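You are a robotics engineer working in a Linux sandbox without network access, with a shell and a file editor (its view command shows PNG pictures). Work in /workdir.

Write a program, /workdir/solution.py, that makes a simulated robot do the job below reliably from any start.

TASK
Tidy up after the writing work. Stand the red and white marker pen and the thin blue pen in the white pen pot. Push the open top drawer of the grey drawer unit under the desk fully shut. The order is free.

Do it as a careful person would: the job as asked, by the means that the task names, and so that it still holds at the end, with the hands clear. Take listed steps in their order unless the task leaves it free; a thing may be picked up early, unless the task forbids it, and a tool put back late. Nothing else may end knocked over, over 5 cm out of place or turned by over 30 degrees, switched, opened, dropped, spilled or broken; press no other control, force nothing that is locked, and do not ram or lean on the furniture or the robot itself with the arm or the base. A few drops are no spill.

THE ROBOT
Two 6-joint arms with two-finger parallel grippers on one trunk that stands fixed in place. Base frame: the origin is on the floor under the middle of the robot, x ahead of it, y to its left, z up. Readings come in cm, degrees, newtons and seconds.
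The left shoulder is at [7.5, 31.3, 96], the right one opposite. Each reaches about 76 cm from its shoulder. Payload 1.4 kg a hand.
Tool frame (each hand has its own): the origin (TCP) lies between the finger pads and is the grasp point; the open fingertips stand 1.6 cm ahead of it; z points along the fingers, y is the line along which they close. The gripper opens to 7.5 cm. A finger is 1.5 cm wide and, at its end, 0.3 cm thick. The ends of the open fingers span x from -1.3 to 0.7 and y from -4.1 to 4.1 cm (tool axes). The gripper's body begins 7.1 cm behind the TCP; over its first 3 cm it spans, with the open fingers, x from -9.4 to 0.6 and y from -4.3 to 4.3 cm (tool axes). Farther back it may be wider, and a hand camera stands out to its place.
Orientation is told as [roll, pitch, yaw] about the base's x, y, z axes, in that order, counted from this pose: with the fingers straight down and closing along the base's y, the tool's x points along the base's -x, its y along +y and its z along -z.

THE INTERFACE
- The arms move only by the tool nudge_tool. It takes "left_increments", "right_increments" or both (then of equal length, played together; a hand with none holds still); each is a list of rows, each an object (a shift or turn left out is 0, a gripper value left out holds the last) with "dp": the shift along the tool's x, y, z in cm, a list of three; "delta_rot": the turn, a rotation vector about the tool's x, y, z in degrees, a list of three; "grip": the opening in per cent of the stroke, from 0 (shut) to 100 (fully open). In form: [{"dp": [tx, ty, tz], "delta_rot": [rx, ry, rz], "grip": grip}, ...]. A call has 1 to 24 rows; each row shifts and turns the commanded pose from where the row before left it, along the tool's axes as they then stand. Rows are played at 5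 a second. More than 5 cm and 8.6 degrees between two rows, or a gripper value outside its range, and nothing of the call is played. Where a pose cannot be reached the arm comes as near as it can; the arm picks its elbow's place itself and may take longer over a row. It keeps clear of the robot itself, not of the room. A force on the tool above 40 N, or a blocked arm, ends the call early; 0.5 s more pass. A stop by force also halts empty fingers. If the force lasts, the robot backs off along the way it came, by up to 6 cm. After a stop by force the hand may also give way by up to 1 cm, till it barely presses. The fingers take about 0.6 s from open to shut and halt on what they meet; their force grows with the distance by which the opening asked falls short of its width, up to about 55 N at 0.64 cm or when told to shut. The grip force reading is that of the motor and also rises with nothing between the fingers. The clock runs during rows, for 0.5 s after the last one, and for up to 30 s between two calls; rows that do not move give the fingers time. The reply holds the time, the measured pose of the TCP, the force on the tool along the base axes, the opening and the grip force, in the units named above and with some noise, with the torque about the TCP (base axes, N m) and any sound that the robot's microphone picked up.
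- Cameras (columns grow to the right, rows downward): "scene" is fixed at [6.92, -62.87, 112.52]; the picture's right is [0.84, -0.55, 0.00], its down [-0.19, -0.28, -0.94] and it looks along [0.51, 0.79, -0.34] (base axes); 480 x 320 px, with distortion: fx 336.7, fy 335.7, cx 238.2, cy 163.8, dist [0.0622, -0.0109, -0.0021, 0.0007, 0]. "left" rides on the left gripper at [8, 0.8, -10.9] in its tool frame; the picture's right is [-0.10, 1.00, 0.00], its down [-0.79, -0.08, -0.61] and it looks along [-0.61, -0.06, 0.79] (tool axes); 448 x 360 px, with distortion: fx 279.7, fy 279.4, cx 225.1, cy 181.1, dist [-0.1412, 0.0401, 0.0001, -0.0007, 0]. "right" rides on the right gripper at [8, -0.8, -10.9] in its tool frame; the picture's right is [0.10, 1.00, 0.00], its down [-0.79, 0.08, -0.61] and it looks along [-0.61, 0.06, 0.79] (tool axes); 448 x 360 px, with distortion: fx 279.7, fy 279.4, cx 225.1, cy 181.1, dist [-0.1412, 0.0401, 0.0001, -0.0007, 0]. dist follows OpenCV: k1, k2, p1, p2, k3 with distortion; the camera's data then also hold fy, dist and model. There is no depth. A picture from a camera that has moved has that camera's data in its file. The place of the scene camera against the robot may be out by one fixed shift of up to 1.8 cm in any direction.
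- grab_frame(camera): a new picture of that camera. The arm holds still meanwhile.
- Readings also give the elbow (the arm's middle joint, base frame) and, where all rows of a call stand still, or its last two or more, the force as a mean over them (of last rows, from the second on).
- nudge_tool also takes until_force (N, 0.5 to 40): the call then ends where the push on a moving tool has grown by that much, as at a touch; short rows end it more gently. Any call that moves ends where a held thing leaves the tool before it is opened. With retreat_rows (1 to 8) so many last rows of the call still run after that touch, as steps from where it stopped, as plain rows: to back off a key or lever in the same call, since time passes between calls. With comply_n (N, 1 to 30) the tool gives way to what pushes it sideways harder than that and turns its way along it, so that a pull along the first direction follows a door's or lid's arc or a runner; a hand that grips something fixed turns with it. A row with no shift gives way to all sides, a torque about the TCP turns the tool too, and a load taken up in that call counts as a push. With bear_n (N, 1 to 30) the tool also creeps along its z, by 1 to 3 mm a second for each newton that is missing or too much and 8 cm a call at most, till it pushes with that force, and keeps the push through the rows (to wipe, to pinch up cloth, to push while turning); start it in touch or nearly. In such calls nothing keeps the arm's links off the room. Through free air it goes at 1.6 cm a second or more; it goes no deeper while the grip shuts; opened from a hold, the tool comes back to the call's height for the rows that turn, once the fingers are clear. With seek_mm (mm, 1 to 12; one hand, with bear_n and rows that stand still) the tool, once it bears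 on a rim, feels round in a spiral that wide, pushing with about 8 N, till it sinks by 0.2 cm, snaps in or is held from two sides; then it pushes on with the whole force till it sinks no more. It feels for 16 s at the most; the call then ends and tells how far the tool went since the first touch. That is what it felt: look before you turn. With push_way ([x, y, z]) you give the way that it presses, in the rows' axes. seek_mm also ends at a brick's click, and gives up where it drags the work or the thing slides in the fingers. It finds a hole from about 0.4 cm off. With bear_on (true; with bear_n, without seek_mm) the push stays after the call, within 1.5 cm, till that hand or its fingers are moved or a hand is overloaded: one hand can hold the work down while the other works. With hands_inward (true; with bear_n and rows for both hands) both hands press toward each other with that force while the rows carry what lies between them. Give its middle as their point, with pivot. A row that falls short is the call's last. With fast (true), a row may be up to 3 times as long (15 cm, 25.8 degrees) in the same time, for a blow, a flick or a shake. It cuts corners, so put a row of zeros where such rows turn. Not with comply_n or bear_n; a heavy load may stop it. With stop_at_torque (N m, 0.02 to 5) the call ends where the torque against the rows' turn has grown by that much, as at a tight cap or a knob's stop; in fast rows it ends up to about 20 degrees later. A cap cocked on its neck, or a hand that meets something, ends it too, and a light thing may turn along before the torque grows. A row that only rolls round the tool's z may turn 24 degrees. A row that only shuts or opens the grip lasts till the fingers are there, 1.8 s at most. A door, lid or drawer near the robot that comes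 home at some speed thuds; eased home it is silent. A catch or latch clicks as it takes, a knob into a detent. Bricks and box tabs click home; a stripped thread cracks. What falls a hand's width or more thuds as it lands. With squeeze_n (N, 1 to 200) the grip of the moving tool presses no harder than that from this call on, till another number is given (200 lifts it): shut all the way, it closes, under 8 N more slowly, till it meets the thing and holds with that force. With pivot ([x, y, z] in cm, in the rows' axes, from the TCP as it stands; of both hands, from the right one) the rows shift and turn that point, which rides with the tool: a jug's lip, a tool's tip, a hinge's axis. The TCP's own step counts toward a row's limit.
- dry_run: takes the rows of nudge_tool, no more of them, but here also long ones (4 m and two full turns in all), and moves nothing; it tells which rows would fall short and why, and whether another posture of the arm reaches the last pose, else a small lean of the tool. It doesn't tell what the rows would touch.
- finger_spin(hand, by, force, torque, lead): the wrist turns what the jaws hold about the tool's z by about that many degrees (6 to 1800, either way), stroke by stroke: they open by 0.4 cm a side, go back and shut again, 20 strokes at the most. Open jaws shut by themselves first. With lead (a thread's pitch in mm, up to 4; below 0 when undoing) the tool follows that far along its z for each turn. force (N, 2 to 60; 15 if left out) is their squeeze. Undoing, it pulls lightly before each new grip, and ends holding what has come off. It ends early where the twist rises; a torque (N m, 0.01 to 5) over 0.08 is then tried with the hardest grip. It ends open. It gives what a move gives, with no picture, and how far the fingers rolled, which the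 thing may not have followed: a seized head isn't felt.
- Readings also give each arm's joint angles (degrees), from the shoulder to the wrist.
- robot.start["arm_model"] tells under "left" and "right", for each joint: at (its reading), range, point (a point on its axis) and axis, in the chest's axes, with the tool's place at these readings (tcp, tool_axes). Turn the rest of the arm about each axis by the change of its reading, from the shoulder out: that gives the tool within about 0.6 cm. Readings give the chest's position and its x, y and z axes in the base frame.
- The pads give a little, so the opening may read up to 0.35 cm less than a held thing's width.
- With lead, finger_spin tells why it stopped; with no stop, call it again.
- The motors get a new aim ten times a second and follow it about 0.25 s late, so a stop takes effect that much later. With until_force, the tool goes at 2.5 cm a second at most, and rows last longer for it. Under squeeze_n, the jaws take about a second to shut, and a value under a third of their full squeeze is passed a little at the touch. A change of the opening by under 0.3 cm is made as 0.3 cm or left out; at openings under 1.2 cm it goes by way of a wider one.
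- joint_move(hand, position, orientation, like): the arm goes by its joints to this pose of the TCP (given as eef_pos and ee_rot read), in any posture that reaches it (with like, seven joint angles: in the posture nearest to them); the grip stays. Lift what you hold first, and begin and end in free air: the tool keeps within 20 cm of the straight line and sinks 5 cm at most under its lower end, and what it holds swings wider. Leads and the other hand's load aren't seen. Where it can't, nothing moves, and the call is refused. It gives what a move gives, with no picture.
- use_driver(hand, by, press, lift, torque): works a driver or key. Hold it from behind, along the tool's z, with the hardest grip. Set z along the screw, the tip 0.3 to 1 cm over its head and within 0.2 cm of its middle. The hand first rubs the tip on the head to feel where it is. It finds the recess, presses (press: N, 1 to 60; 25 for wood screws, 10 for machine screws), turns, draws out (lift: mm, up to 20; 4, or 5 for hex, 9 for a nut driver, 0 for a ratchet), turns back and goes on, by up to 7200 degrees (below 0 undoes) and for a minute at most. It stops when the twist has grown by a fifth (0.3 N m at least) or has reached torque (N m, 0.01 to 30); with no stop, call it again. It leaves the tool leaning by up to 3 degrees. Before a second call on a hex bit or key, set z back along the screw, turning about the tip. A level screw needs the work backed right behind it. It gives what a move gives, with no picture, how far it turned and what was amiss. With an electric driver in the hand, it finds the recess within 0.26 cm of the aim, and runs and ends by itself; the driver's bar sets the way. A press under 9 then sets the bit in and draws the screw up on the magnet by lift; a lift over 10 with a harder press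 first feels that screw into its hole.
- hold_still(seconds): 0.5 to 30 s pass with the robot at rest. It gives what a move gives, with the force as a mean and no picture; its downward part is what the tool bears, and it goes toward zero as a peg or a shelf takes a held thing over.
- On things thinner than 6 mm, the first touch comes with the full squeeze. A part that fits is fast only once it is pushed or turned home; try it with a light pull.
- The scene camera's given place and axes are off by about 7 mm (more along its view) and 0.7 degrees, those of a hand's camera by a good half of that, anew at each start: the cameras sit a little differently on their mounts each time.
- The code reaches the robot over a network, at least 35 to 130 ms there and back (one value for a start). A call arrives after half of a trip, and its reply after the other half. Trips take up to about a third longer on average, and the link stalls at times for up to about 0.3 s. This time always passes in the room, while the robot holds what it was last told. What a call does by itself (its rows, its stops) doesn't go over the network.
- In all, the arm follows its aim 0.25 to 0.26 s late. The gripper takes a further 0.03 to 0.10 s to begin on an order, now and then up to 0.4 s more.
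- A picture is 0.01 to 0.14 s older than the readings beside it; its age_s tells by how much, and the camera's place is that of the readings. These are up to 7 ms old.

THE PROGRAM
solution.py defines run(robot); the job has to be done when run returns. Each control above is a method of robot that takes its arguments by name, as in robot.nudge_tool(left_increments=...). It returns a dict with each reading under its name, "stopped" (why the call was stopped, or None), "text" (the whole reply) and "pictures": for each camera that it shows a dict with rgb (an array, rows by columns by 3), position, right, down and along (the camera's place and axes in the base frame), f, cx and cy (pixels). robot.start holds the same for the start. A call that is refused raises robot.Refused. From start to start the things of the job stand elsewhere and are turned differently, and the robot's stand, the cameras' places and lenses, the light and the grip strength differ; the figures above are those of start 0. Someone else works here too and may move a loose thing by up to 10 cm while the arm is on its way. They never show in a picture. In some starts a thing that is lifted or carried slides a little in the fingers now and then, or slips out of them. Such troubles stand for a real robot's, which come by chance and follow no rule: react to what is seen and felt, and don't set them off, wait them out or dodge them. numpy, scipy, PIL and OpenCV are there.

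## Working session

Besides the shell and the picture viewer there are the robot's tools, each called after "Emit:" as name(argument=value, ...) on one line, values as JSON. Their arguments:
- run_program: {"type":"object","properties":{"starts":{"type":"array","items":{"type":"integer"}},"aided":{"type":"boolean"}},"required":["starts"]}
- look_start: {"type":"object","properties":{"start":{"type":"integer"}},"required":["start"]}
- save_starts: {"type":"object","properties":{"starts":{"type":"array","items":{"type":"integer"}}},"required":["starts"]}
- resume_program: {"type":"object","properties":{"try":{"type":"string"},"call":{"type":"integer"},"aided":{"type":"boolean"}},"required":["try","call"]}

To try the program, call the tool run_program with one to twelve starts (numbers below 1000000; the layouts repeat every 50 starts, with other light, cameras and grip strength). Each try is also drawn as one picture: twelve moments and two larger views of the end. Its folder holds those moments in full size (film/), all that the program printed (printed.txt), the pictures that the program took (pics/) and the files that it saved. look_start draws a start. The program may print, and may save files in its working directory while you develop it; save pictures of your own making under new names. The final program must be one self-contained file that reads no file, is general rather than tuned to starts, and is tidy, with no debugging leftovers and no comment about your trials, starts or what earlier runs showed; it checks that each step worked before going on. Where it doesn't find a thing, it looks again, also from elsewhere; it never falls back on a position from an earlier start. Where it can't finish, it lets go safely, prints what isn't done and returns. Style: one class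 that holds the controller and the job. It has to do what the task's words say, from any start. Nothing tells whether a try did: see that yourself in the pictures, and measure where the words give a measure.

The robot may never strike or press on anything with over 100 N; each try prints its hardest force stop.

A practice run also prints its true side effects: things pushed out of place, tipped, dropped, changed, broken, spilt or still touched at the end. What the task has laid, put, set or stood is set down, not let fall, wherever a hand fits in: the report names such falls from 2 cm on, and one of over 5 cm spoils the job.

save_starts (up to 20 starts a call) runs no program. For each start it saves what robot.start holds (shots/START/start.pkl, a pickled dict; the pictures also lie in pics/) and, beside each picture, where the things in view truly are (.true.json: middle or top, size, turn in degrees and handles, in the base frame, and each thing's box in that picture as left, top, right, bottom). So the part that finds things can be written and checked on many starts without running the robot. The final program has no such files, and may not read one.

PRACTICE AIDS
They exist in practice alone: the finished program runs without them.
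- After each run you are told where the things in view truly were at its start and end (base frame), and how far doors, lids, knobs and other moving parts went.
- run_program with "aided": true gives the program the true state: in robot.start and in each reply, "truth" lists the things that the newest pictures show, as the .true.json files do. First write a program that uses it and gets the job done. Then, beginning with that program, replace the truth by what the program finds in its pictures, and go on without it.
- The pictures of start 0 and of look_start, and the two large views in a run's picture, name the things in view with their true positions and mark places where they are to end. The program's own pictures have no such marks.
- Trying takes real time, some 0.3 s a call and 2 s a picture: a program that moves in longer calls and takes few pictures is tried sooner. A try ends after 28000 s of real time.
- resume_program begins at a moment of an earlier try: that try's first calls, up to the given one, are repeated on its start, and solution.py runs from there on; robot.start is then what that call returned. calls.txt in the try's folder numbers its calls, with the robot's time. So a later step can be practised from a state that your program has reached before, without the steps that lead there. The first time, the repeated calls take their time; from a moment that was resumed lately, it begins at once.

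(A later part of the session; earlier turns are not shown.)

```bash
cd /workdir; cat src/c_plan.py; grep -n "def touch_down" -A 12 src/d_job.py
```

```text
    # ------------------------------------------------------------------ planning

    def pen_axes(self):
        """Middle and direction of each pen that lies on the desk or stands in the pot."""
        lying = {name: (place[:3] + PENS[name].radius * UP, self.level(place[3])) for name, place in self.lying.items()}
        return {**lying, **self.standing}

    def drawer_distance(self, points):
        local = points - self.drawer
        return np.minimum(self.box_distance(local, (0, -FRONT_HALF_WIDTH, -60), (100, FRONT_HALF_WIDTH, 0)),
                          self.box_distance(local, (-HANDLE_DEPTH, -HANDLE_HALF_WIDTH, -7), (0, HANDLE_HALF_WIDTH, -4)))

    def obstacles(self, points):
        """Distances of points from everything that is known of the room, by name."""
        room = {"robot": np.minimum(*(self.box_distance(points, *box) for box in ROBOT_BOXES)),
                "desk": self.box_distance(points, (self.edge, -200, self.desk - DESK_THICKNESS), (200, 200, self.desk)),
                "clutter": self.box_distance(points, (self.edge + CLEAR_DEPTH, -200, self.desk),
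                                             (200, 200, self.desk + CLUTTER_HEIGHT))}
        if self.drawer is not None:
            room["drawer"] = self.drawer_distance(points)
        if self.pot is not None:
            local = points - self.pot
            beyond = np.stack([np.hypot(local[..., 0], local[..., 1]) - POT_RADIUS, local[..., 2] - POT_HEIGHT])
            room["pot"] = np.hypot(*np.maximum(beyond, 0)) + np.minimum(beyond.max(0), 0)
        for name, (middle, direction) in self.pen_axes().items():
            reach = (PENS[name].half - PENS[name].radius) * direction
            room[name] = self.segment_distance(points, middle - reach, middle + reach) - PENS[name].radius
        return room

    def arm_distance(self, hand, points, postures):
        """Distances of points from an arm in any of these postures."""
        centres, radii = self.spheres(hand, np.atleast_2d(postures), STROKE / 2)
        coarse = np.r_[FINGER_SPHERES - 10, FINGER_SPHERES + 7, FINGER_SPHERES + 13, len(radii) - 12:len(radii)]
        centres, radii = centres[:, coarse].reshape(-1, 3), np.tile(np.maximum(radii[coarse], 3.5), len(centres))
        squares = (points ** 2).sum(-1)[..., None] - 2 * points @ centres.T + (centres ** 2).sum(1)
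        return (np.sqrt(np.maximum(squares, 0)) - radii).min(-1)

    def pen_spheres(self, hand, joints, held):
        """Centres of spheres along the free part of a held pen."""
        tcp, axes = self.forward(hand, joints)
        along = np.linspace(0.5, 2 * PENS[held.name].half - 0.5, 7)[:, None]
        return tcp[..., None, :] + (held.tip - along * held.way) @ np.swapaxes(axes, -1, -2)

    def clearance(self, hand, joints, gap, without=(), on_desk=False):
        """The least distance of the arm from the room in each posture; on_desk lets the fingers touch the desk."""
        centres, radii = self.spheres(hand, joints, gap)
        room = self.obstacles(centres)
        if on_desk:
            room["desk"][..., :FINGER_SPHERES] = np.inf
        return np.min([(distances - radii).min(-1) for name, distances in room.items() if name not in without], 0)

    @staticmethod
    def lacking(value, wanted, least):
        """The cost of a value that falls short of what is wanted; below the least it is endless."""
        return np.where(value < least, np.inf, (np.maximum(wanted - value, 0) / (wanted - least)) ** 2)

    def rate(self, hand, joints, clearance_cost):
        """Costs of rows of postures, by their reach and by clearance_cost(the rows that are in reach)."""
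        cost = self.lacking(self.joint_margin(hand, joints).min(1), 4, 0)
        cost += self.lacking(joints[..., 2].min(1), JOINT_LOW[2] + 16, JOINT_LOW[2] - 2)
        reached = np.isfinite(cost)
        if reached.any():
            cost[reached] += clearance_cost(joints[reached])
        return cost

    def plan_path(self, hand, goal):
        """A clear way to these joint angles, as waypoints, or None."""
        start, other = self.joints(hand), OTHER[hand]
        held = self.held if self.held and self.held.hand == hand else None

        def room_along(joints):
            centres, radii = self.spheres(hand, joints, self.gap(hand))
            room = np.minimum(self.clearance(hand, joints, self.gap(hand)),
                              (self.arm_distance(other, centres, self.joints(other)) - radii).min(-1) - 1)
            if held:
                centres = self.pen_spheres(hand, joints, held)
                around = self.obstacles(centres)
                around["arm"] = self.arm_distance(other, centres, self.joints(other))
                around["edge"] = centres[..., 3:4, 0] - self.edge + 1
                room = np.min([room] + [values.min(-1) - 0.9 for values in around.values()], 0)
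            return room

        ends = np.minimum(room_along(np.array([start, goal])), 3.0) - 0.3
        shares, best = np.linspace(0, 1, 14)[:, None], None
        for count, scatter in ((1, 0), (150, 10), (250, 18), (400, 25), (400, 25)):
            noise = self.random.normal(0, scatter, (count, 1, 6)) + self.random.normal(0, scatter / 2, (count, 2, 6))
            noise *= self.random.uniform(0.2, 1, (count, 1, 1))
            steps = np.sort(self.random.uniform(0, 1, (count, 2, 1)), 1) if scatter else np.array([[[1 / 3], [2 / 3]]])
            vias = np.clip(start + steps * (goal - start) + noise, JOINT_LOW + self.joint_error[hand],
                           JOINT_HIGH + self.joint_error[hand])
            corners = np.concatenate([np.tile(start, (count, 1, 1)), vias, np.tile(goal, (count, 1, 1))], 1)
            joints = (corners[:, :-1, None] + shares * np.diff(corners, axis=1)[:, :, None]).reshape(count, -1, 6)
            tcp = self.forward(hand, joints)[0]
            wanted = np.minimum(3.0, np.minimum(ends[0] + 0.2 * np.linalg.norm(tcp - tcp[:, :1], axis=-1),
                                                ends[1] + 0.2 * np.linalg.norm(tcp - tcp[:, -1:], axis=-1)))
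            lack = np.maximum(wanted - room_along(joints), 0).max(1)
            cost = 200 * lack + np.linalg.norm(np.diff(corners, axis=1), axis=-1).sum(1)
            if best is None or cost.min() < best[0]:
                best = cost.min(), lack[cost.argmin()], corners[cost.argmin()]
            if best[1] < 0.2:
                break
        return best[2][1:] if best[1] < 1.2 else None

    def plan_view(self, hand, targets, steepness, busy, across=None):
        """Postures from which the hand's camera sees the targets, the best first.

        They keep clear of the other arm's busy postures, and the first of these hides no target.
        The camera looks down by about the given steepness, and along the direction across if it can.
        """
        middle, other, (camera, lens) = np.mean(targets, 0), OTHER[hand], self.mount[hand]
        axes = Rotation.from_quat(self.random.standard_normal((60000, 4))).as_matrix()
        aims = self.unit(self.random.uniform((-0.55, -0.5, 1), (0.55, -0.2, 1), (len(axes), 3)))
        eyes = middle - self.random.uniform(22, 52, (len(axes), 1)) * np.einsum("nij,nj->ni", axes @ lens, aims)
        joints = self.inverse(hand, eyes - axes @ camera, axes)
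        joints = np.vstack([self.joints(hand), joints[(self.joint_margin(hand, joints) > 1) & (eyes[:, 2] > middle[2])]])
        tcp, axes = self.forward(hand, joints)
        eyes, sight = tcp + axes @ camera, self.unit(middle - tcp - axes @ camera)
        local = (targets - eyes[:, None]) @ axes @ lens
        across_view, down_view = np.abs(local[..., 0]), local[..., 1]
        beyond = np.max([across_view - 0.68 * local[..., 2], -down_view - 0.56 * local[..., 2],
                         down_view + 0.26 * local[..., 2] - 0.6 * np.maximum(across_view - 0.1 * local[..., 2], 0)], 0)
        cost = np.clip(beyond, 0, 6).sum(1) * 2 + np.linalg.norm(middle - eyes, axis=1) / 10
        cost += ((np.degrees(np.arcsin(-sight[:, 2])) - steepness) / 12) ** 2
        moved = np.linalg.norm(joints - joints[0], axis=1)
        cost += moved / 150 + 1.5 * (moved > 0)
        if across is not None:
            cost += 4 * (1 - np.abs(self.unit(sight * (1, 1, 0)) @ across))
        centres, radii = self.spheres(hand, joints, 0)
        cost += 3 * self.lacking(self.clearance(hand, joints, 0), 8, 3)
        cost += 3 * self.lacking((self.arm_distance(other, centres, [*busy, self.joints(other)]) - radii).min(-1), 12, 5)
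        cost += 3 * self.lacking(centres[:, :, 2].min(1) - self.desk - POT_HEIGHT, 6, 3)
        cost += 3 * self.lacking(45 - np.abs(centres[:, :, 1]).max(1), 0, -6)
        centres, radii = (values[FINGER_SPHERES:] for values in self.spheres(other, busy[0], STROKE / 2))
        for target in targets:
            miss = (self.segment_distance(centres, eyes[:, None], target) - radii).min(1)
            cost += np.clip(2 - miss, 0, 3)
        order = np.argsort(cost)[:4]
        return joints[order[np.isfinite(cost[order])]]

    def grip_poses(self, name, places, grips):
        """The tool's ways from pinching a lying pen, fingertips on the desk, up to hovering; and its axes.

        A grip is (end of the pen, side, tilt, bank about the pen, skew against it).
        """
        pen = PENS[name]
        end, side, tilt, bank, skew = grips.T[..., None]
        free, tilt = -end * self.level(places[..., 3]), np.radians(tilt)
        x, z = side * (free * np.cos(tilt) + UP * np.sin(tilt)), free * np.sin(tilt) - UP * np.cos(tilt)
        axes = self.turn(skew * UP) @ self.turn(bank * free) @ np.stack([x, np.cross(z, x), z], -1)
        corners = 0.85 * np.abs(axes[:, 2, 0]) + (pen.radius + 0.3) * np.abs(axes[:, 2, 1])
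        beyond = (corners - pen.radius) / axes[:, 2, 2]
        pinch = places[..., :3] + pen.radius * UP - (pen.half - pen.grip_in) * free
        tcp = pinch + beyond[:, None] * axes[..., 2] - axes @ FINGERTIP
        back = self.unit(UP - axes[:, 2:, 1] * axes[..., 1])
        hover = HOVER * back + 4 * side * free
        return tcp[:, None] + np.stack([0 * back, 2.7 * back, 4.2 * back, 2.1 * back + hover / 2, hover], 1), axes

    def rate_grips(self, hand, name, places, grips):
        """The cost of each grip on a pen that lies at these places."""
        way, axes = self.grip_poses(name, places, grips)
        gap = 2 * PENS[name].radius + OPENING
        cost = self.rate(hand, self.inverse(hand, way, axes[:, None]), lambda joints: 8 * self.lacking(
            self.clearance(hand, joints, gap, without=[name], on_desk=True).min(1), 2.5, 0.3))
        _, _, tilt, bank, skew = grips.T
        cost += (np.maximum(np.abs(tilt) - 15, 0) / 25) ** 2
        return cost + 4 * (bank / PENS[name].bank) ** 2 + (skew / 10) ** 2

    @staticmethod
    def hold_of(hand, name, end, side, tilt):
        """Where a pen sits in the tool's frame after a grip: its free tip, and the way toward that tip."""
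        pen, tilt = PENS[name], np.radians(tilt)
        way = np.array([side * np.cos(tilt), 0, np.sin(tilt)])
        pinch = FINGERTIP - (pen.radius - 0.85 * abs(np.sin(tilt))) / np.cos(tilt) * UP
        return SimpleNamespace(hand=hand, name=name, end=end, grip=(end, side, np.degrees(tilt)), way=way,
                               tip=pinch + (2 * pen.half - pen.grip_in) * way)

    def entry_axes(self, entries):
        """The direction from a pen's tip to its top, for each entry."""
        lean = np.radians(entries[:, 2:3])
        return UP * np.cos(lean) + self.level(entries[:, 3]) * np.sin(lean)

    def entry_tips(self, entries, depths):
        """Where a pen's tip is at these depths below the rim, for entries (x, y off the middle, lean, its azimuth)."""
        drift = self.level(entries[:, 3]) * np.tan(np.radians(entries[:, 2:3])) / 2
        mouth = self.pot + np.column_stack([entries[:, :2], np.full(len(entries), POT_HEIGHT)])
        return mouth[:, None] - depths[..., None] * UP - np.maximum(depths, 0)[..., None] * drift[:, None]

    def plan_entries(self, name):
        """Entries of a pen by lean and by offset, and their costs by the room left to the wall and the other pen.

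        The first pen should lean away from the robot, so that it comes to rest out of the second one's way.
        """
        leans = [(0, 0)] + list(itertools.product((7, 14, 20), range(0, 360, 30)))
        offsets = np.vstack([np.zeros((1, 3))] + [size * self.level(np.arange(0, 360, 30)) for size in (1.0, 1.9)])
        entries = np.array([(*offset[:2], *lean) for lean in leans for offset in offsets])
        tips = self.entry_tips(entries, np.array([0.1, 3, 6, POT_HEIGHT - POT_FLOOR - 1]))
        shafts = tips[:, :, None] + np.linspace(0, 10.5, 8)[:, None] * self.entry_axes(entries)[:, None, None]
        local = shafts - self.pot
        wall = np.where(local[..., 2] < POT_HEIGHT + 0.5, POT_INSIDE - np.hypot(local[..., 0], local[..., 1]), np.inf)
        wall -= PENS[name].radius
        cost = 3 * self.lacking(wall[:, 0].min(1), 2.5, 0.5) + 2 * self.lacking(wall.min((1, 2)), 1.5, -0.3)
        for other in set(self.standing) - {name}:
            apart = self.obstacles(shafts)[other].min((1, 2)) - PENS[name].radius
            cost += 4 * self.lacking(np.maximum(apart, -1), 1, -1)
        if set(PENS) - set(self.standing) - {name}:
            cost += 2 * (entries[:, 2] < 10) + 0.8 * (1 - self.level(entries[:, 3])[:, 0])
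        return entries.reshape(len(leans), -1, 4), (cost + (entries[:, 2] / 14) ** 2).reshape(len(leans), -1)

    def rate_insertions(self, held, entries, spins, shorts, others):
        """Costs, postures and poses that bring a held pen from over the rim to the floor, or short of it."""
        down = -self.entry_axes(entries)
        closing = self.unit(np.cross(self.level(spins), down))
        axes = (np.stack([down, closing, np.cross(down, closing)], -1)
                @ np.array([held.way, (0, 1, 0), np.cross(held.way, (0, 1, 0))]))
        depths = np.stack(np.broadcast_arrays(-2.5, 3.0, POT_HEIGHT - POT_FLOOR - shorts), -1)
        tcp = self.entry_tips(entries, depths) - (axes @ held.tip)[:, None]
        joints = self.inverse(held.hand, tcp, axes[:, None])

        def crowding(rows):
            centres, radii = self.spheres(held.hand, rows, 2 * PENS[held.name].radius + OPENING / 2)
            room = {name: (apart - radii).min((1, 2)) for name, apart in self.obstacles(centres).items()}
            hard = np.min([apart for name, apart in room.items() if name not in self.standing], 0)
            return 5 * self.lacking(hard, 1.5, -0.3) + sum(3 * np.maximum(1.2 - room[name], 0) ** 2 for name in others)

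        return 1.5 * shorts + self.rate(held.hand, joints, crowding), joints, tcp, axes

    def plan_insertion(self, held, choice, near=None):
        """The best way to stand a held pen in the pot; with near, one that begins close to that posture.

        The best leans for each spin of the hand about the pen are found first, and then their offsets.
        """
        entries, costs = choice
        spins, leans, shorts = self.grid(np.arange(0, 360, 10.0), np.arange(len(entries)), np.array([0, 1.4]))
        cost = self.rate_insertions(held, entries[leans, costs.argmin(1)[leans]], spins, shorts, ())[0]
        cost = (cost + costs.min(1)[leans]).reshape(-1, 2 * len(entries))
        rows = (np.argsort(cost, 1)[:, :3] + cost.shape[1] * np.arange(len(cost))[:, None]).ravel()
        rows = np.append(rows[np.isfinite(cost.ravel()[rows])], cost.argmin())
        rows, offsets = self.grid(rows, np.arange(entries.shape[1]))
        cost, joints, tcp, axes = self.rate_insertions(held, entries[leans[rows], offsets], spins[rows], shorts[rows],
                                                       self.standing)
        cost += costs[leans[rows], offsets]
        for failed in self.failed["pot", held.name]:
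            cost += 5 * np.exp(-np.linalg.norm(tcp[:, 1] - failed, axis=1) / 1.5)
        best = (cost + (0 if near is None else np.linalg.norm(joints[:, 0] - near, axis=1) / 25)).argmin()
        return SimpleNamespace(cost=cost[best], joints=joints[best], tcp=tcp[best], axes=axes[best],
                               short=shorts[rows[best]])

    def insertion_costs(self, name):
        """What it costs to stand a pen in the pot from each hold of each hand."""
        entries = self.plan_entries(name)
        return {(hand, *hold): self.plan_insertion(self.hold_of(hand, name, 1, *hold), entries).cost
                for hand in HANDS for hold in HOLDS}

    def plan_grip(self, name):
        """The best hand and grip for a lying pen, and how awkward that grip is (endless if there is none).

        A grip from which the pen cannot well be stood in the pot counts as one that lays it down anew.
        """
        onward = self.insertion_costs(name)
        relay = min(min(onward.values()), 50) + RELAY_COST
        banks = np.linspace(-1.6, 1.6, 17) * PENS[name].bank
        grips = np.array([(end, *hold, bank, skew) for end in (-1, 1) for hold in HOLDS for bank in banks
                          for skew in (0, -10, 10, -20, 20)], float)
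        awkward = np.array([self.rate_grips(hand, name, self.lying[name], grips)
                            + sum(3 * np.exp(-np.abs(grips - grip).sum(1) / 15) for grip in self.failed[hand, name])
                            for hand in HANDS])
        costs = awkward + [[min(onward[hand, side, tilt], relay) for _, side, tilt, _, _ in grips] for hand in HANDS]
        hand, grip = np.unravel_index(costs.argmin(), costs.shape)
        return HANDS[hand], grips[grip], awkward[hand, grip]

    def plan_rake(self, name):
        """A hand and its poses that draw a far pen toward the robot with shut fingers, or None.

        The poses are those over the place behind the pen, on the desk there, and at the stroke's end.
        """
        middle, direction = self.pen_axes()[name]
        turn, pitch, roll = self.grid(np.arange(-20, 21, 10.0), np.arange(0, 61, 3.0), np.array([-90, 90]))
        plans = []
        for hand in HANDS:
            away = np.cross(direction, UP) * np.sign(np.cross(direction, UP) @ (middle - self.base[hand]))
            if away @ self.unit((middle - self.base[hand]) * (1, 1, 0)) < 0.6:
                continue
            angles = np.column_stack([np.degrees(np.arctan2(away[1], away[0])) + turn, 180 - pitch, roll])
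            axes = Rotation.from_euler("ZYZ", angles, degrees=True).as_matrix()
            behind = middle - PENS[name].radius * UP + (2.5 * PENS[name].radius + 1.2) * away
            tips = behind + np.array([4 * UP - 2 * away, 0.2 * UP, 0.2 * UP - RAKE * away])
            tcp = tips - (axes @ FINGERTIP)[:, None]
            cost = (pitch / 20) ** 2 + (turn / 15) ** 2 + self.rate(
                hand, self.inverse(hand, tcp, axes[:, None]),
                lambda rows: 8 * self.lacking(self.clearance(hand, rows, 0, [name], on_desk=True).min(1), 2.5, 0.3))
            if np.isfinite(cost.min()) and self.obstacles(middle - RAKE * away + np.outer((-1, 0, 1), direction)
                                                           * PENS[name].half)["pot"].min() > 2:
                plans.append((cost.min(), hand, tcp[cost.argmin()], axes[cost.argmin()]))
        if not plans or middle[0] < self.edge + RAKE + 6:
            return None
        return min(plans, key=lambda plan: plan[0])[1:]

    def plan_relay(self):
        """Where to lay the held pen so that a new grip can stand it in the pot: cost, place and grip, or None."""
        held, pen = self.held, PENS[self.held.name]
        x, y, azimuth = self.grid(self.edge + np.arange(6, 21, 2.5), np.arange(-36, 37, 6.0), np.arange(0, 360, 15.0))
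        places = np.column_stack([x, y, np.full(len(x), self.desk), azimuth])
        shafts = places[:, None, :3] + np.linspace(-1, 1, 5)[:, None] * pen.half * self.level(azimuth)[:, None]
        room = self.obstacles(shafts + 0.1 * UP)
        apart = np.min([values.min(1) for name, values in room.items() if name != "desk"], 0)
        cost = 2 * self.lacking(apart, 8, 3.5) + 2 * self.lacking(shafts[..., 0].min(1) - self.edge, 7, 2.5)
        cost += np.linalg.norm(places[:, :2] - self.pose(held.hand)[0][:2], axis=1) / 20
        grips = np.array([(*held.grip, bank, 0) for bank in np.linspace(-0.6, 0.6, 5) * pen.bank])
        laying = np.array([self.rate_grips(held.hand, held.name, places, np.tile(grip, (len(places), 1)))
                           for grip in grips])
        cost += laying.min(0) / 2
        keep, regrip = np.argsort(cost)[:500], np.zeros(500)
        if self.pot is not None:
            onward = self.insertion_costs(held.name)
            regrip = np.min([onward[hand, side, tilt] + self.rate_grips(
                hand, held.name, places[keep], np.tile((end, side, tilt, bank * pen.bank, 0), (len(keep), 1)))
                for hand, side, tilt in sorted(onward, key=onward.get)[:6]
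                for end in (-1, 1) for bank in (-0.4, 0, 0.4)], 0)
        best = (cost[keep] + np.minimum(regrip, 100)).argmin()
        if not np.isfinite(cost[keep[best]]):
            return None
        return SimpleNamespace(cost=cost[keep[best]] + regrip[best], place=places[keep[best]],
                               grip=grips[laying[:, keep[best]].argmin()])

    def rate_pushes(self, hand, pushes, shifts):
        """The costs and the postures of pushes that move the drawer's face through these shifts.

        A push is (yaw, pitch and roll at first, the same at last, length of that turn, place on the face).
        """
        first, last, length, aside, below = np.split(pushes, (3, 6, 7, 8), 1)
        angles = first[:, None] + np.minimum((shifts - shifts[0]) / length, 1)[..., None] * (last - first)[:, None]
        axes = Rotation.from_euler("ZYZ", (angles * (1, -1, 1) + (0, 180, 0)).reshape(-1, 3), degrees=True)
        axes = axes.as_matrix().reshape(len(pushes), -1, 3, 3)
        tips = self.drawer + np.stack(np.broadcast_arrays(shifts, aside, -below), -1)
        joints = self.inverse(hand, tips - axes @ FINGERTIP, axes)

        def crowding(rows):
            centres, radii = self.spheres(hand, rows, 0)
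            drawer = self.drawer_distance(centres - np.outer(np.maximum(shifts, 0), (1, 0, 0))[:, None]) - radii
            return (8 * self.lacking(self.clearance(hand, rows, 0, without=["drawer"]).min(1), 5, 0)
                    + 3 * self.lacking(drawer[..., FINGER_SPHERES:].min((1, 2)), 4, 0.5)
                    + 12 * self.lacking(drawer[..., TIP_SPHERES:FINGER_SPHERES].min((1, 2)), 0.8, -3))

        turning = np.linalg.norm(last - first, axis=1) / 60
        return self.rate(hand, joints, crowding) + turning + 4 * (1 - axes[:, -1, 0, 2]), joints

    def plan_push(self):
        """A hand, and its postures that push the drawer's face beside the handle from open to beyond shut."""
        for lead, beyond in ((4, 4), (3, 2.5), (2, 1.5), (1, 0.5)):
            shifts, plans = np.linspace(-lead, self.drawer_home - self.drawer[0] + beyond, 13), []
            for hand, side in itertools.product(HANDS, (-1, 1)):
                low, high = np.sort([(-50, -10, -100, -35, 55, -100, 18, side * (HANDLE_HALF_WIDTH + 3.5), 3.5),
                                     (50, 65, 100, 35, 85, 100, 37, side * (FRONT_HALF_WIDTH - 4), 8)], 0)
                pushes = self.random.uniform(low, high, (2500, len(low)))
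                for scatter in (0.12, 0.06, 0.03):
                    costs, joints = self.rate_pushes(hand, pushes, shifts)
                    plans.append((costs.min(), hand, joints[costs.argmin()]))
                    parents = np.repeat(pushes[np.argsort(costs)[:6]], 60, 0)
                    pushes = np.clip(self.random.normal(parents, scatter * (high - low)), low, high)
            cost, hand, joints = min(plans, key=lambda plan: plan[0])
            if np.isfinite(cost):
                return hand, joints
        return None
74:    def touch_down(self, hand, tcp, depth):
75-        """Lower the tool to a place and on, by depth at most, until it stalls. Returns how far above it ends."""
76-        self.glide(hand, tcp, pace=0.2)
77-        for lower in np.arange(0.6, depth + 0.01, 0.6):
78-            before = self.pose(hand)[0][2]
79-            self.glide(hand, tcp - lower * UP, pace=0.15)
80-            if before - self.pose(hand)[0][2] < 0.2:
81-                break
82-        return self.pose(hand)[0][2] - tcp[2]
83-
84-    def rise(self, hand, height):
85-        """Lift the tool straight up; at the end of the arm's reach it also draws back toward the shoulder."""
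86-        tcp, axes = self.forward(hand, self.aim[hand])
```

```bash
cd /workdir; cat src/b_see.py
```

```text
    # ------------------------------------------------------------------ pictures

    def look(self, hand):
        """Take a picture with a hand's camera."""
        return self.make_view(hand, self.robot.grab_frame(camera=hand)["pictures"][hand])

    def mount_of(self, hand, picture):
        """The place and the axes of a hand's camera in its tool's frame."""
        tcp, axes = self.read_pose(hand)
        left, _, right = np.linalg.svd(np.array([picture["right"], picture["down"], picture["along"]], float).T)
        return axes.T @ (np.array(picture["position"], float) - tcp), axes.T @ left @ right

    def make_view(self, hand, picture):
        """Straighten a picture, and note its colours and where the robot hides the room."""
        lens = np.array([[picture["f"], 0, picture["cx"]], [0, picture.get("fy", picture["f"]), picture["cy"]],
                         [0, 0, 1.0]])
        view = SimpleNamespace(hand=hand, focal=picture["f"] * ZOOM,
                               middle=(lens[:2, 2] + BORDER) * ZOOM)
        straight = np.array([[view.focal, 0, view.middle[0]], [0, view.focal, view.middle[1]], [0, 0, 1.0]])
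        height, width = picture["rgb"].shape[:2]
        size = (int((width + 2 * BORDER) * ZOOM), int((height + 2 * BORDER) * ZOOM))
        columns, rows = cv2.initUndistortRectifyMap(lens, np.array(picture.get("dist", [0.0] * 5), float), None,
                                                    straight, size, cv2.CV_32FC1)
        view.rgb = cv2.remap(np.ascontiguousarray(picture["rgb"]), columns, rows, cv2.INTER_CUBIC,
                             borderMode=cv2.BORDER_REPLICATE)
        view.colours = self.colour_maps(view.rgb)

        view.mount, view.motors = self.mount_of(hand, picture), self.inverse(hand, *self.read_pose(hand))
        self.place_camera(view, self.joint_error[hand], self.mount_error[hand])

        hidden = ((columns < 1) | (columns > width - 2) | (rows < 1) | (rows > height - 2)).astype(np.uint8)
        tcp, axes = self.pose(hand)
        half = self.gap(hand) / 2
        finger = np.array([(0.7, 0, 1.6), (-1, 0, 1.6), (0.7, 0.4, 1.6), (0.7, 0, -7.1), (0.7, 3.4, -6.4),
                           (-9.4, 0, -7), (-9.4, 3.4, -6.4)]) + (0, half, 0)
        body = np.array([(x, y * (half + 3.2), z) for x in (0.7, -9.4) for y in (-1, 1) for z in (-6.6, -9.5)])
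        own = np.zeros_like(hidden)
        for part in (finger, finger * (1, -1, 1), body):
            cv2.fillConvexPoly(own, cv2.convexHull(self.project(view, tcp + part @ axes.T)[0].astype(np.int32)), 1)
        hidden |= cv2.dilate(own, cv2.getStructuringElement(cv2.MORPH_ELLIPSE, (21, 21)))
        view.free = np.where(hidden, 0, np.inf).astype(np.float32)
        other = OTHER[hand]
        centres, radii = self.spheres(other, self.joints(other), self.gap(other))
        for pixel, depth, radius in zip(*self.project(view, centres), radii):
            if depth > radius + 1:
                disc = np.zeros_like(hidden)
                cv2.circle(disc, pixel.astype(int).tolist(), int((radius + 0.5) / depth * view.focal), 1, -1)
                np.minimum(view.free, depth - radius, out=view.free, where=disc > 0)
        return view

    @staticmethod
    def colour_maps(rgb):
        """The whiteness, brightness, darkness, redness and blueness of each pixel."""
        red, green, blue = np.moveaxis(cv2.GaussianBlur(rgb.astype(np.float32), (0, 0), 0.8), -1, 0)
        most, least = np.maximum(np.maximum(red, green), blue), np.minimum(np.minimum(red, green), blue)
        white = np.clip((least - 55) / 60, 0, 1) * np.clip((0.36 - (most - least) / (most + 1)) / 0.14, 0, 1)
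        bright = np.log(most + 25) / 4
        return np.stack([white, bright, -bright, np.maximum(red - np.maximum(green, blue), 0) / (red + 40),
                         np.maximum(blue - np.maximum(green, red), 0) / (blue + 40)], -1)

    def place_camera(self, view, joint_error, mount_error):
        tcp, axes = self.forward(view.hand, view.motors + joint_error)
        view.position = tcp + axes @ (view.mount[0] + mount_error[3:])
        view.axes = axes @ self.turn(mount_error[:3]) @ view.mount[1]

    @staticmethod
    def project(view, points):
        """Pixels and depths of points."""
        local = (points - view.position) @ view.axes
        depth = local[..., 2]
        return local[..., :2] / np.maximum(depth, 0.3)[..., None] * view.focal + view.middle, depth

    def onto_level(self, view, pixels, height):
        """Where the rays of pixels meet a level plane."""
        rays = np.column_stack([(pixels - view.middle) / view.focal, np.ones(len(pixels))]) @ view.axes.T
        return view.position + rays * ((height - view.position[2]) / np.minimum(rays[:, 2], -1e-3))[:, None]

    def behind_pot(self, eye, points):
        """Which points the pot's wall hides from an eye."""
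        start, rays = eye - self.pot, points - eye
        square = (rays[..., :2] ** 2).sum(-1) + 1e-9
        nearest = -(rays[..., :2] @ start[:2]) / square
        chord = nearest ** 2 - (start[:2] @ start[:2] - POT_RADIUS ** 2) / square
        shares = nearest + np.multiply.outer((-1, 1), np.sqrt(np.maximum(chord, 0)))
        return (chord > 0) & ((shares > 0) & (shares < 1) & (start[2] + shares * rays[..., 2] < POT_HEIGHT + 0.2)).any(0)

    # ------------------------------------------------------------------ calibration

    def matched_rays(self, views):
        """Rays to the same spots from pairs of views: (first view, second view, its ray, its ray)."""
        finder, found = cv2.SIFT_create(nfeatures=1200, contrastThreshold=0.012), []
        for view in views:
            grey = (255 * (cv2.cvtColor(view.rgb, cv2.COLOR_RGB2GRAY) / 255.0) ** 0.7).astype(np.uint8)
            spots, looks = finder.detectAndCompute(grey, cv2.erode(np.isinf(view.free).astype(np.uint8),
                                                                    np.ones((7, 7), np.uint8)))
            if looks is None:
                spots, looks = [], np.zeros((0, 128), np.float32)
            pixels = np.array([spot.pt for spot in spots]).reshape(-1, 2) - 0.25
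            found.append(((pixels - view.middle) / view.focal, np.sqrt(looks / looks.sum(1, keepdims=True))))
        pairs = []
        for a, b in itertools.combinations(range(len(views)), 2):
            if min(len(found[a][0]), len(found[b][0])) < 8:
                continue
            unlike = np.sqrt(np.maximum(2 - 2 * found[a][1] @ found[b][1].T, 0))
            best, second = np.partition(unlike, 1, axis=1)[:, :2].T
            partner = unlike.argmin(1)
            own = np.flatnonzero((best < 0.8 * second) & (unlike.argmin(0)[partner] == np.arange(len(partner))))
            rays = [self.unit(np.column_stack([spots, np.ones(len(spots))]))
                    for spots in (found[a][0][own], found[b][0][partner[own]])]
            across = self.unit(views[b].position - views[a].position)
            miss = np.cross(rays[0] @ views[a].axes.T, rays[1] @ views[b].axes.T) @ across
            keep = self.random.permutation(np.flatnonzero(np.abs(miss) < 0.15))[:80]
            if len(keep) >= 6:
                pairs.append((np.full(len(keep), a), np.full(len(keep), b), rays[0][keep], rays[1][keep]))
        return [np.concatenate(column) for column in zip(*pairs)]

    def calibrate(self, views):
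        """Find the joints' and the camera mounts' errors, so that rays to the same spots meet.

        Each view may also be off by a little of its own, for the play in the joints.
        Returns how many pairs of rays meet in the end.
        """
        matches = self.matched_rays(views)
        if not matches:
            return 0
        first, second, first_rays, second_rays = matches
        spread = np.concatenate([([1.5] * 5 + [2.5] + [0.3] * 3 + [0.25] * 3) * 2,
                                 ([0.15] * 3 + [0.1] * 3) * len(views)])
        errors, rows, close = np.zeros(len(spread)), np.arange(len(first))[:, None], 0
        for scale in np.concatenate([np.geomspace(25, 1, 22), np.ones(4)]):
            positions, axes, slopes = [], [], np.zeros((len(views), 6, len(spread)))
            for index, view in enumerate(views):
                own, play = 12 * HANDS.index(view.hand), 24 + 6 * index
                placed = []
                for nudge in np.vstack([np.eye(12) * 1e-3, np.zeros(12)]):
                    self.place_camera(view, *np.split(errors[own:own + 12] + nudge, 2))
                    placed.append((view.position, view.axes))
                turned = Rotation.from_matrix([nudged @ view.axes.T for _, nudged in placed[:12]])
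                slopes[index, :3, own:own + 12] = turned.as_rotvec(degrees=True).T * 1e3
                slopes[index, 3:, own:own + 12] = np.array([moved - view.position for moved, _ in placed[:12]]).T * 1e3
                slopes[index, :, play:play + 6] = np.eye(6)
                view.position = view.position + errors[play + 3:play + 6]
                view.axes = self.turn(errors[play:play + 3]) @ view.axes
                positions.append(view.position)
                axes.append(view.axes)
            positions, axes = np.array(positions), np.array(axes)
            a, b = np.einsum("nij,nj->ni", axes[first], first_rays), np.einsum("nij,nj->ni", axes[second], second_rays)
            across, normal = positions[second] - positions[first], np.cross(a, b)
            about_a, about_b = np.cross(b, across), np.cross(across, a)
            to_pixels = (views[0].focal / ZOOM / np.sqrt((about_a ** 2 + about_b ** 2).sum(1)))[:, None]
            miss = (across * normal).sum(1) * to_pixels[:, 0]
            by_view = np.zeros((len(first), len(views) * 6))
            by_view[rows, 6 * first[:, None] + np.arange(6)] = np.hstack([np.radians(np.cross(a, about_a)), -normal])
            by_view[rows, 6 * second[:, None] + np.arange(6)] = np.hstack([np.radians(np.cross(b, about_b)), normal])
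            slope = by_view * to_pixels @ slopes.reshape(-1, len(spread))
            weight = 1 / (1 + (miss / scale) ** 2) ** 2 / scale ** 2
            errors -= np.linalg.solve(slope.T * weight @ slope + np.diag(spread ** -2.0),
                                      slope.T @ (weight * miss) + errors / spread ** 2)
            close = int((np.abs(miss) < 1).sum())
        for index, hand in enumerate(HANDS):
            self.joint_error[hand], self.mount_error[hand] = np.split(errors[12 * index:12 * index + 12], 2)
        return close

    # ------------------------------------------------------------------ finding things

    def sample(self, view, points, colours, hidden_by_pot=False):
        """The colour values at points, and which of the points the view can see."""
        pixels, depths = self.project(view, points)
        columns = np.clip(pixels[..., 0] + 0.5, 0, view.free.shape[1] - 1).astype(int)
        rows = np.clip(pixels[..., 1] + 0.5, 0, view.free.shape[0] - 1).astype(int)
        seen = (depths > 1) & (depths < view.free[rows, columns])
        if hidden_by_pot and self.pot is not None:
            seen &= ~self.behind_pot(view.position, points)
        return view.colours[rows, columns, colours], seen

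    def agreement(self, views, probes, hidden_by_pot=False):
        """How well the views agree with a model in each of many places, from 0 to 1.

        probes(view) gives groups of (points for each place, colour, whether it should show there).
        Returns the overall agreement, the agreement of the worst group in sight, and the share
        of the coloured groups that are in sight.
        """
        hits, counts = 0.0, 0.0
        for view in views:
            points, colours, wanted = zip(*probes(view))
            sizes, wanted = np.array([group.shape[1] for group in points]), np.array(wanted)
            values, seen = self.sample(view, np.concatenate(points, 1), np.repeat(colours, sizes), hidden_by_pot)
            right = np.where(np.repeat(wanted, sizes), values, 1 - values) * seen
            hits = hits + np.add.reduceat(right, np.cumsum(sizes) - sizes, 1) / sizes
            counts = counts + np.add.reduceat(seen.astype(float), np.cumsum(sizes) - sizes, 1) / sizes
        fits = (hits + 0.02) / (counts + 0.04)
        overall = (fits[:, wanted].mean(1) + fits[:, ~wanted].mean(1)) / 2
        return overall, np.where(counts > 0.3, fits, 1).min(1), (counts[:, wanted] > 0.3).mean(1)

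    def best_place(self, judge, start, spread, trust=0.0):
        """Search round a start for the place that judge(places) rates best.

        With trust, a place counts the less the farther it is from the start.
        """
        start, spread = np.array(start, float), np.array(spread, float)
        middle, width = start, spread
        for _ in range(7):
            places = middle + width * self.random.standard_normal((160, len(start)))
            away = (((places - start) / np.maximum(spread, 1e-9)) ** 2).sum(1)
            best = places[np.argsort(trust * away - judge(places)[0])[:20]]
            middle, width = best.mean(0), 0.3 * width + 0.8 * best.std(0)
        fit, worst, seen = (float(value[0]) for value in judge(middle[None]))
        return SimpleNamespace(place=middle, fit=fit, worst=worst, seen=seen)

    def ridges(self, view, name, middles, directions, spots, colour, hidden_by_pot=False):
        """How much a pen stands out in a colour against what lies on both sides of it, from 0 to 1.

        Returns that, and whether it is in sight, for each place of the pen and each spot along its axis.
        """
        pen, along = PENS[name], np.array(spots, float)
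        sight = view.position - middles
        distance, toward = np.linalg.norm(sight, axis=1, keepdims=True), (sight * directions).sum(1, keepdims=True)
        facing = self.unit(sight - toward * directions)
        end_on = np.clip(3 * np.sign(along) * toward / distance, 0, 1)
        forward = 0.85 * pen.radius * (1 - end_on * (1 + np.sign(np.abs(along) - pen.half)))
        points = middles[:, None] + along[:, None] * directions[:, None] + forward[..., None] * facing[:, None]
        aside, flank = np.cross(directions, facing), pen.radius + 0.15 + 2.0 * ZOOM * distance / view.focal
        values, seen = self.sample(view, np.stack([points + (side * width * aside)[:, None] for side in (-1, 1)
                                                   for width in (pen.radius / 2, flank)]), colour, hidden_by_pot)
        ridge = np.maximum(values[::2].mean(0) - 0.8 * values[1::2].max(0) - 0.2 * values[1::2].min(0), 0)
        return np.stack([ridge / (ridge + 0.08), np.ones_like(ridge)]) * seen.all(0)

    def raised_agreement(self, views, name, middles, directions):
        """The agreement with a pen that is off the desk, the strength of its tint, and the share of it in sight."""
        pen = PENS[name]
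        sums = sum(self.ridges(view, name, middles, directions, pen.tinted + pen.plain, pen.tint) for view in views)
        (on, ons), (off, offs) = (part.sum(-1) for part in np.split(sums, [len(pen.tinted)], -1))
        return on / (ons + 1) - 0.5 * off / (offs + 1), on / (ons + 1), ons / len(pen.tinted) / len(views)

    def lying_agreement(self, views, name, slack=0.0):
        """A judge of places (x, y, height of the desk, azimuth) of a lying pen, by its tint and its pale part.

        Each view may put the pen to one side by the slack.
        """
        pen = PENS[name]
        sizes = [len(spots) for spots in (pen.tinted, pen.plain, pen.pale, pen.void)]
        weights = np.repeat(np.array([1, -1, 0.5, -0.5]) / sizes, sizes)
        shifts = np.unique([-slack, 0, slack])[:, None, None]

        def judge(places):
            middles = places[:, :3] + pen.radius * UP + shifts * self.level(places[:, 3] + 90)
            axis, sums = (middles.reshape(-1, 3), np.tile(self.level(places[:, 3]), (len(shifts), 1))), 0.0
            for view in views:
                both = np.concatenate([self.ridges(view, name, *axis, pen.tinted + pen.plain, pen.tint, True),
                                       self.ridges(view, name, *axis, pen.pale + pen.void, BRIGHTNESS, True)], -1)
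                both = both.reshape(2, len(shifts), len(places), -1)
                sums = sums + both[:, (both[0, ..., :sizes[0]]).sum(-1).argmax(0), np.arange(len(places))]
            ridge = (sums[0] + 0.02) / (sums[1] + 0.1)
            among_clutter = np.maximum(places[:, 0] - self.edge - CLEAR_DEPTH + 7, 0)
            return ridge @ weights - 0.03 * among_clutter, ridge[:, :sizes[0]].mean(1), (sums[1, :, :sizes[0]] > 0).mean(1)

        return judge

    def find_lying(self, views, name):
        """Search the clear part of the desk for a lying pen. Returns the best place, or None."""
        pen, starts = PENS[name], []
        for view in views:
            tint = cv2.morphologyEx(view.colours[..., pen.tint], cv2.MORPH_TOPHAT, np.ones((61, 61), np.uint8))
            peaks = (tint > 0.12) & (tint == cv2.dilate(tint, np.ones((13, 13), np.uint8))) & (view.free > 0)
            spots = self.onto_level(view, np.argwhere(peaks)[:, ::-1], self.desk + pen.radius)
            spots = spots[(np.abs(spots[:, 0] - self.edge - CLEAR_DEPTH / 2) < CLEAR_DEPTH / 2) & (np.abs(spots[:, 1]) < 70)]
            index, azimuth, shift = self.grid(np.arange(len(spots)), np.arange(0, 360, 6.0), np.array([-2, 0, 2]))
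            middles = spots[index] - (pen.patch + shift)[:, None] * self.level(azimuth)
            places = np.column_stack([middles[:, :2], np.full(len(index), self.desk), azimuth])
            if len(places):
                starts.append(places[np.argsort(-self.lying_agreement([view], name)(places)[0])[:40]])
        if not starts:
            return None
        places, judge = np.vstack(starts), self.lying_agreement(views, name, 0.4 * (len(views) > 1))
        fits, found = judge(places)[0], []
        for _ in range(2):
            start = places[fits.argmax()]
            found.append(self.best_place(judge, start, (0.7, 0.7, 0, 4)))
            fits[np.linalg.norm(places[:, :2] - start[:2], axis=1) < 8] = -1
        best, slides = max(found, key=lambda candidate: candidate.fit), np.arange(-8, 8.1, 0.4)
        turned = best.place + np.column_stack([np.outer(slides, self.level(best.place[3])), np.full(len(slides), 180)])
        turned = self.best_place(judge, turned[judge(turned)[0].argmax()], (0.4, 0.4, 0, 3))
        best = turned if turned.fit > best.fit else best
        return best if best.fit > PEN_FIT else None

    def standing_axes(self, name, places):
        """Middles and directions of a pen in the pot at places (x, y at the floor, x, y at the rim, way up)."""
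        pen = PENS[name]
        feet, necks = (np.column_stack([spots / np.maximum(np.hypot(*spots.T) / (POT_INSIDE - pen.radius), 1)[:, None],
                                        np.full(len(places), height)])
                       for spots, height in ((places[:, :2], POT_FLOOR + 0.2), (places[:, 2:4], POT_HEIGHT)))
        upward = self.unit(necks - feet)
        return self.pot + feet + pen.half * upward, upward * places[:, 4:]

    def find_standing(self, views, name):
        """Search the pot for a pen. Returns the best place, or None."""
        def judge(places):
            axes = self.standing_axes(name, places)
            fit, strength, seen = self.raised_agreement(views, name, *axes)
            dark, darks = sum(self.ridges(view, name, *axes, PENS[name].dark, DARKNESS) for view in views).sum(-1)
            return fit + 0.6 * dark / (darks + 1), strength, seen

        places = np.column_stack([self.random.uniform(-3.3, 3.3, (8000, 4)), self.random.choice((-1, 1), 8000)])
        starts = places[np.argsort(-judge(places)[0])[:4]]
        best = max((self.best_place(judge, start, (0.6, 0.6, 0.4, 0.4, 0)) for start in starts),
                   key=lambda candidate: candidate.fit)
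        return best if best.fit > 0.3 else None

    def measure_held(self, view):
        """See how the held pen sits in the fingers, and note it. Returns whether it was seen."""
        held, half = self.held, PENS[self.held.name].half
        tcp, axes = self.pose(held.hand)
        length = held.tip @ held.way - FINGERTIP @ held.way

        def shifted(places):
            slide, across, swing = places.T
            ways = self.turn(np.outer(swing, (0, 1, 0))) @ held.way
            pivots = held.tip - length * held.way + np.outer(across, np.cross((0, 1, 0), held.way))
            return pivots + (length + slide)[:, None] * ways, ways

        def judge(places):
            tips, ways = shifted(places)
            return self.raised_agreement([view], held.name, tcp + (tips - half * ways) @ axes.T, held.end * -ways @ axes.T)

        near = self.best_place(judge, (0, 0, 0), (1.0, 0.5, 7), trust=0.008)
        places = np.column_stack(self.grid(np.arange(-6, 3, 0.7), np.arange(-1, 1.1, 0.5), np.arange(-90, 91, 3.0)))
        far = self.best_place(judge, places[judge(places)[0].argmax()], (0.5, 0.3, 2))
        found = far if far.fit > near.fit + 0.15 else near
        if found.fit > 0.35:
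            held.tip, held.way = (values[0] for values in shifted(found.place[None]))
        return found.fit > 0.35

    def track_pot(self, views):
        """Bring the pot's place up to date; it is forgotten if the views show that it has gone."""
        found = self.best_place(self.pot_agreement(views), self.pot, (0.8, 0.8, 0), trust=0.004)
        if found.seen < 0.6:
            return
        if not self.convincing(found):
            found = self.find_pot(views)
        shift = None if found is None else found.place - self.pot
        self.standing = {name: (middle + shift, direction) for name, (middle, direction) in self.standing.items()
                         if found}
        self.pot = found and found.place

    def track_lying(self, views, name):
        """Bring a lying pen's place up to date, by the first view if it can; it is forgotten if none shows it."""
        near = self.best_place(self.lying_agreement(views[:1], name), self.lying.pop(name), (0.8, 0.8, 0, 6), 0.004)
        found = self.find_lying(views[:1], name)
        if near.fit > PEN_FIT and (found is None or found.fit < near.fit + 0.12):
            found = near
        found = found or self.find_lying(views, name)
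        if found:
            self.lying[name] = found.place

    @staticmethod
    def convincing(found, seen=0.6):
        return found.fit > 0.62 + 0.18 * found.seen and found.worst > 0.3 and found.seen >= seen

    def pot_agreement(self, views):
        """A judge of places (x, y, height of the desk) of the upright pot."""
        def judge(places):
            def probes(view):
                sight = view.position - places
                facing = np.degrees(np.arctan2(sight[:, 1], sight[:, 0]))[:, None]
                outside = POT_RADIUS + 0.15 + 2.0 * ZOOM * np.linalg.norm(sight, axis=1)[:, None] / view.focal
                flank = np.degrees(np.arccos(np.minimum(outside / np.hypot(sight[:, :1], sight[:, 1:2]), 1)))

                def points(azimuth, radius, height):
                    azimuth, radius, height = np.broadcast_arrays(facing + azimuth, radius, height)
                    return places[:, None] + radius[..., None] * self.level(azimuth) + height[..., None] * UP

                quarter, heights = np.linspace(-40, 40, 7), np.linspace(1.5, POT_HEIGHT - 0.5, 7)
                groups = [(points(side + quarter, POT_RADIUS - 0.15, POT_HEIGHT - 0.15), WHITE, True)
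                          for side in (0, 90, 180, 270)]
                groups.append((points(quarter * 1.7, POT_RADIUS - 0.3, 0.6), WHITE, True))
                groups.append((points(np.repeat(quarter * 1.5, 3), POT_RADIUS - 0.2, np.tile([2, 3.5, 5], 7)),
                               WHITE, True))
                groups += [(points(side * flank, outside, heights), WHITE, False) for side in (-1, 1)]
                groups.append((points(180 + quarter * 1.6, outside, POT_HEIGHT + 0.3), WHITE, False))
                groups.append((points(quarter * 1.6, outside, -0.3), WHITE, False))
                return groups

            return self.agreement(views, probes)

        return judge

    def find_pot(self, views, height_spread=0.0):
        """Search the whole desk for the upright pot. Returns the best place, or None."""
        x, y = self.grid(np.arange(36, 90, 1.5), np.arange(-45, 50, 1.5))
        places, judge = np.column_stack([x, y, np.full(len(x), self.desk)]), self.pot_agreement(views)
        fits, found = judge(places)[0], []
        for _ in range(3):
            start = places[fits.argmax()]
            found.append(self.best_place(judge, start, (1, 1, height_spread)))
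            fits[np.linalg.norm(places - start, axis=1) < 6] = 0
        best = max(found, key=lambda candidate: candidate.fit)
        return best if self.convincing(best) else None

    def find_drawer(self, views):
        """The place of the open drawer (x of its face, y of its middle, z of its top), or None."""
        width, depth = np.linspace(-1, 1, 15) * (FRONT_HALF_WIDTH - 0.7), np.linspace(4, 11, 5)
        groups = [([(FRONT_THICKNESS / 2, y, 0) for y in width], True),
                  ([(0, y, z) for y in width for z in (-4, 1.5 - FRONT_HEIGHT)], True),
                  ([(0, y, -2.5 - FRONT_HEIGHT) for y in width], False)]
        for side in (-1, 1):
            ear, box = side * FRONT_HALF_WIDTH, side * BOX_HALF_WIDTH
            groups += [([(x, ear - side * y, 0) for x in (0.4, 1.3) for y in (0.6, 1.5, 2.5)], True),
                       ([(x, ear + side * y, 0) for x in (0.0, 0.9, 1.8) for y in (0.8, 1.6)], False),
                       ([(FRONT_THICKNESS + x, ear - side * y, 0) for x in (0.8, 1.6) for y in (0, 1, 2)], False),
                       ([(x, box - side * y, -2) for x in depth for y in (0.7, 2)], True),
                       ([(x, box + side * 1.5, -2) for x in depth], False)]

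        def judge(places):
            return self.agreement(views, lambda view: [(places[:, None] + np.array(points), WHITE, wanted)
                                                       for points, wanted in groups])

        places = np.column_stack(self.grid(np.arange(15, 52, 1.0), np.arange(-30, 31, 1.5),
                                           self.desk - np.array([16, 19, 22])))
        best = self.best_place(judge, places[judge(places)[0].argmax()], (1, 1, 1.5))
        return best if best.fit > 0.72 else None

    def find_edge(self, views):
        """The x of the desk's front edge: the dark glass begins there against all that lies below."""
        x, y = np.arange(25, 62, 0.2), np.arange(-35, 36, 1.0)
        points = np.stack(np.broadcast_arrays(x[:, None], y, self.desk - 0.7), -1)
        steps = np.zeros(len(x) - 6)
        for view in views:
            pixels, depths = self.project(view, points)
            pixels = pixels.astype(np.float32)
            grey = cv2.remap(view.rgb.max(-1), pixels[..., 0], pixels[..., 1], cv2.INTER_LINEAR).astype(float)
            seen = (depths > 1) & (depths < cv2.remap(view.free, pixels[..., 0], pixels[..., 1], cv2.INTER_NEAREST))
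            steps += (np.clip(np.log((grey[:-6] + 20) / (grey[6:] + 20)), -1, 1) * seen[:-6] * seen[6:]).sum(1)
        return float(x[3 + np.convolve(steps, np.ones(5), "same").argmax()])
```

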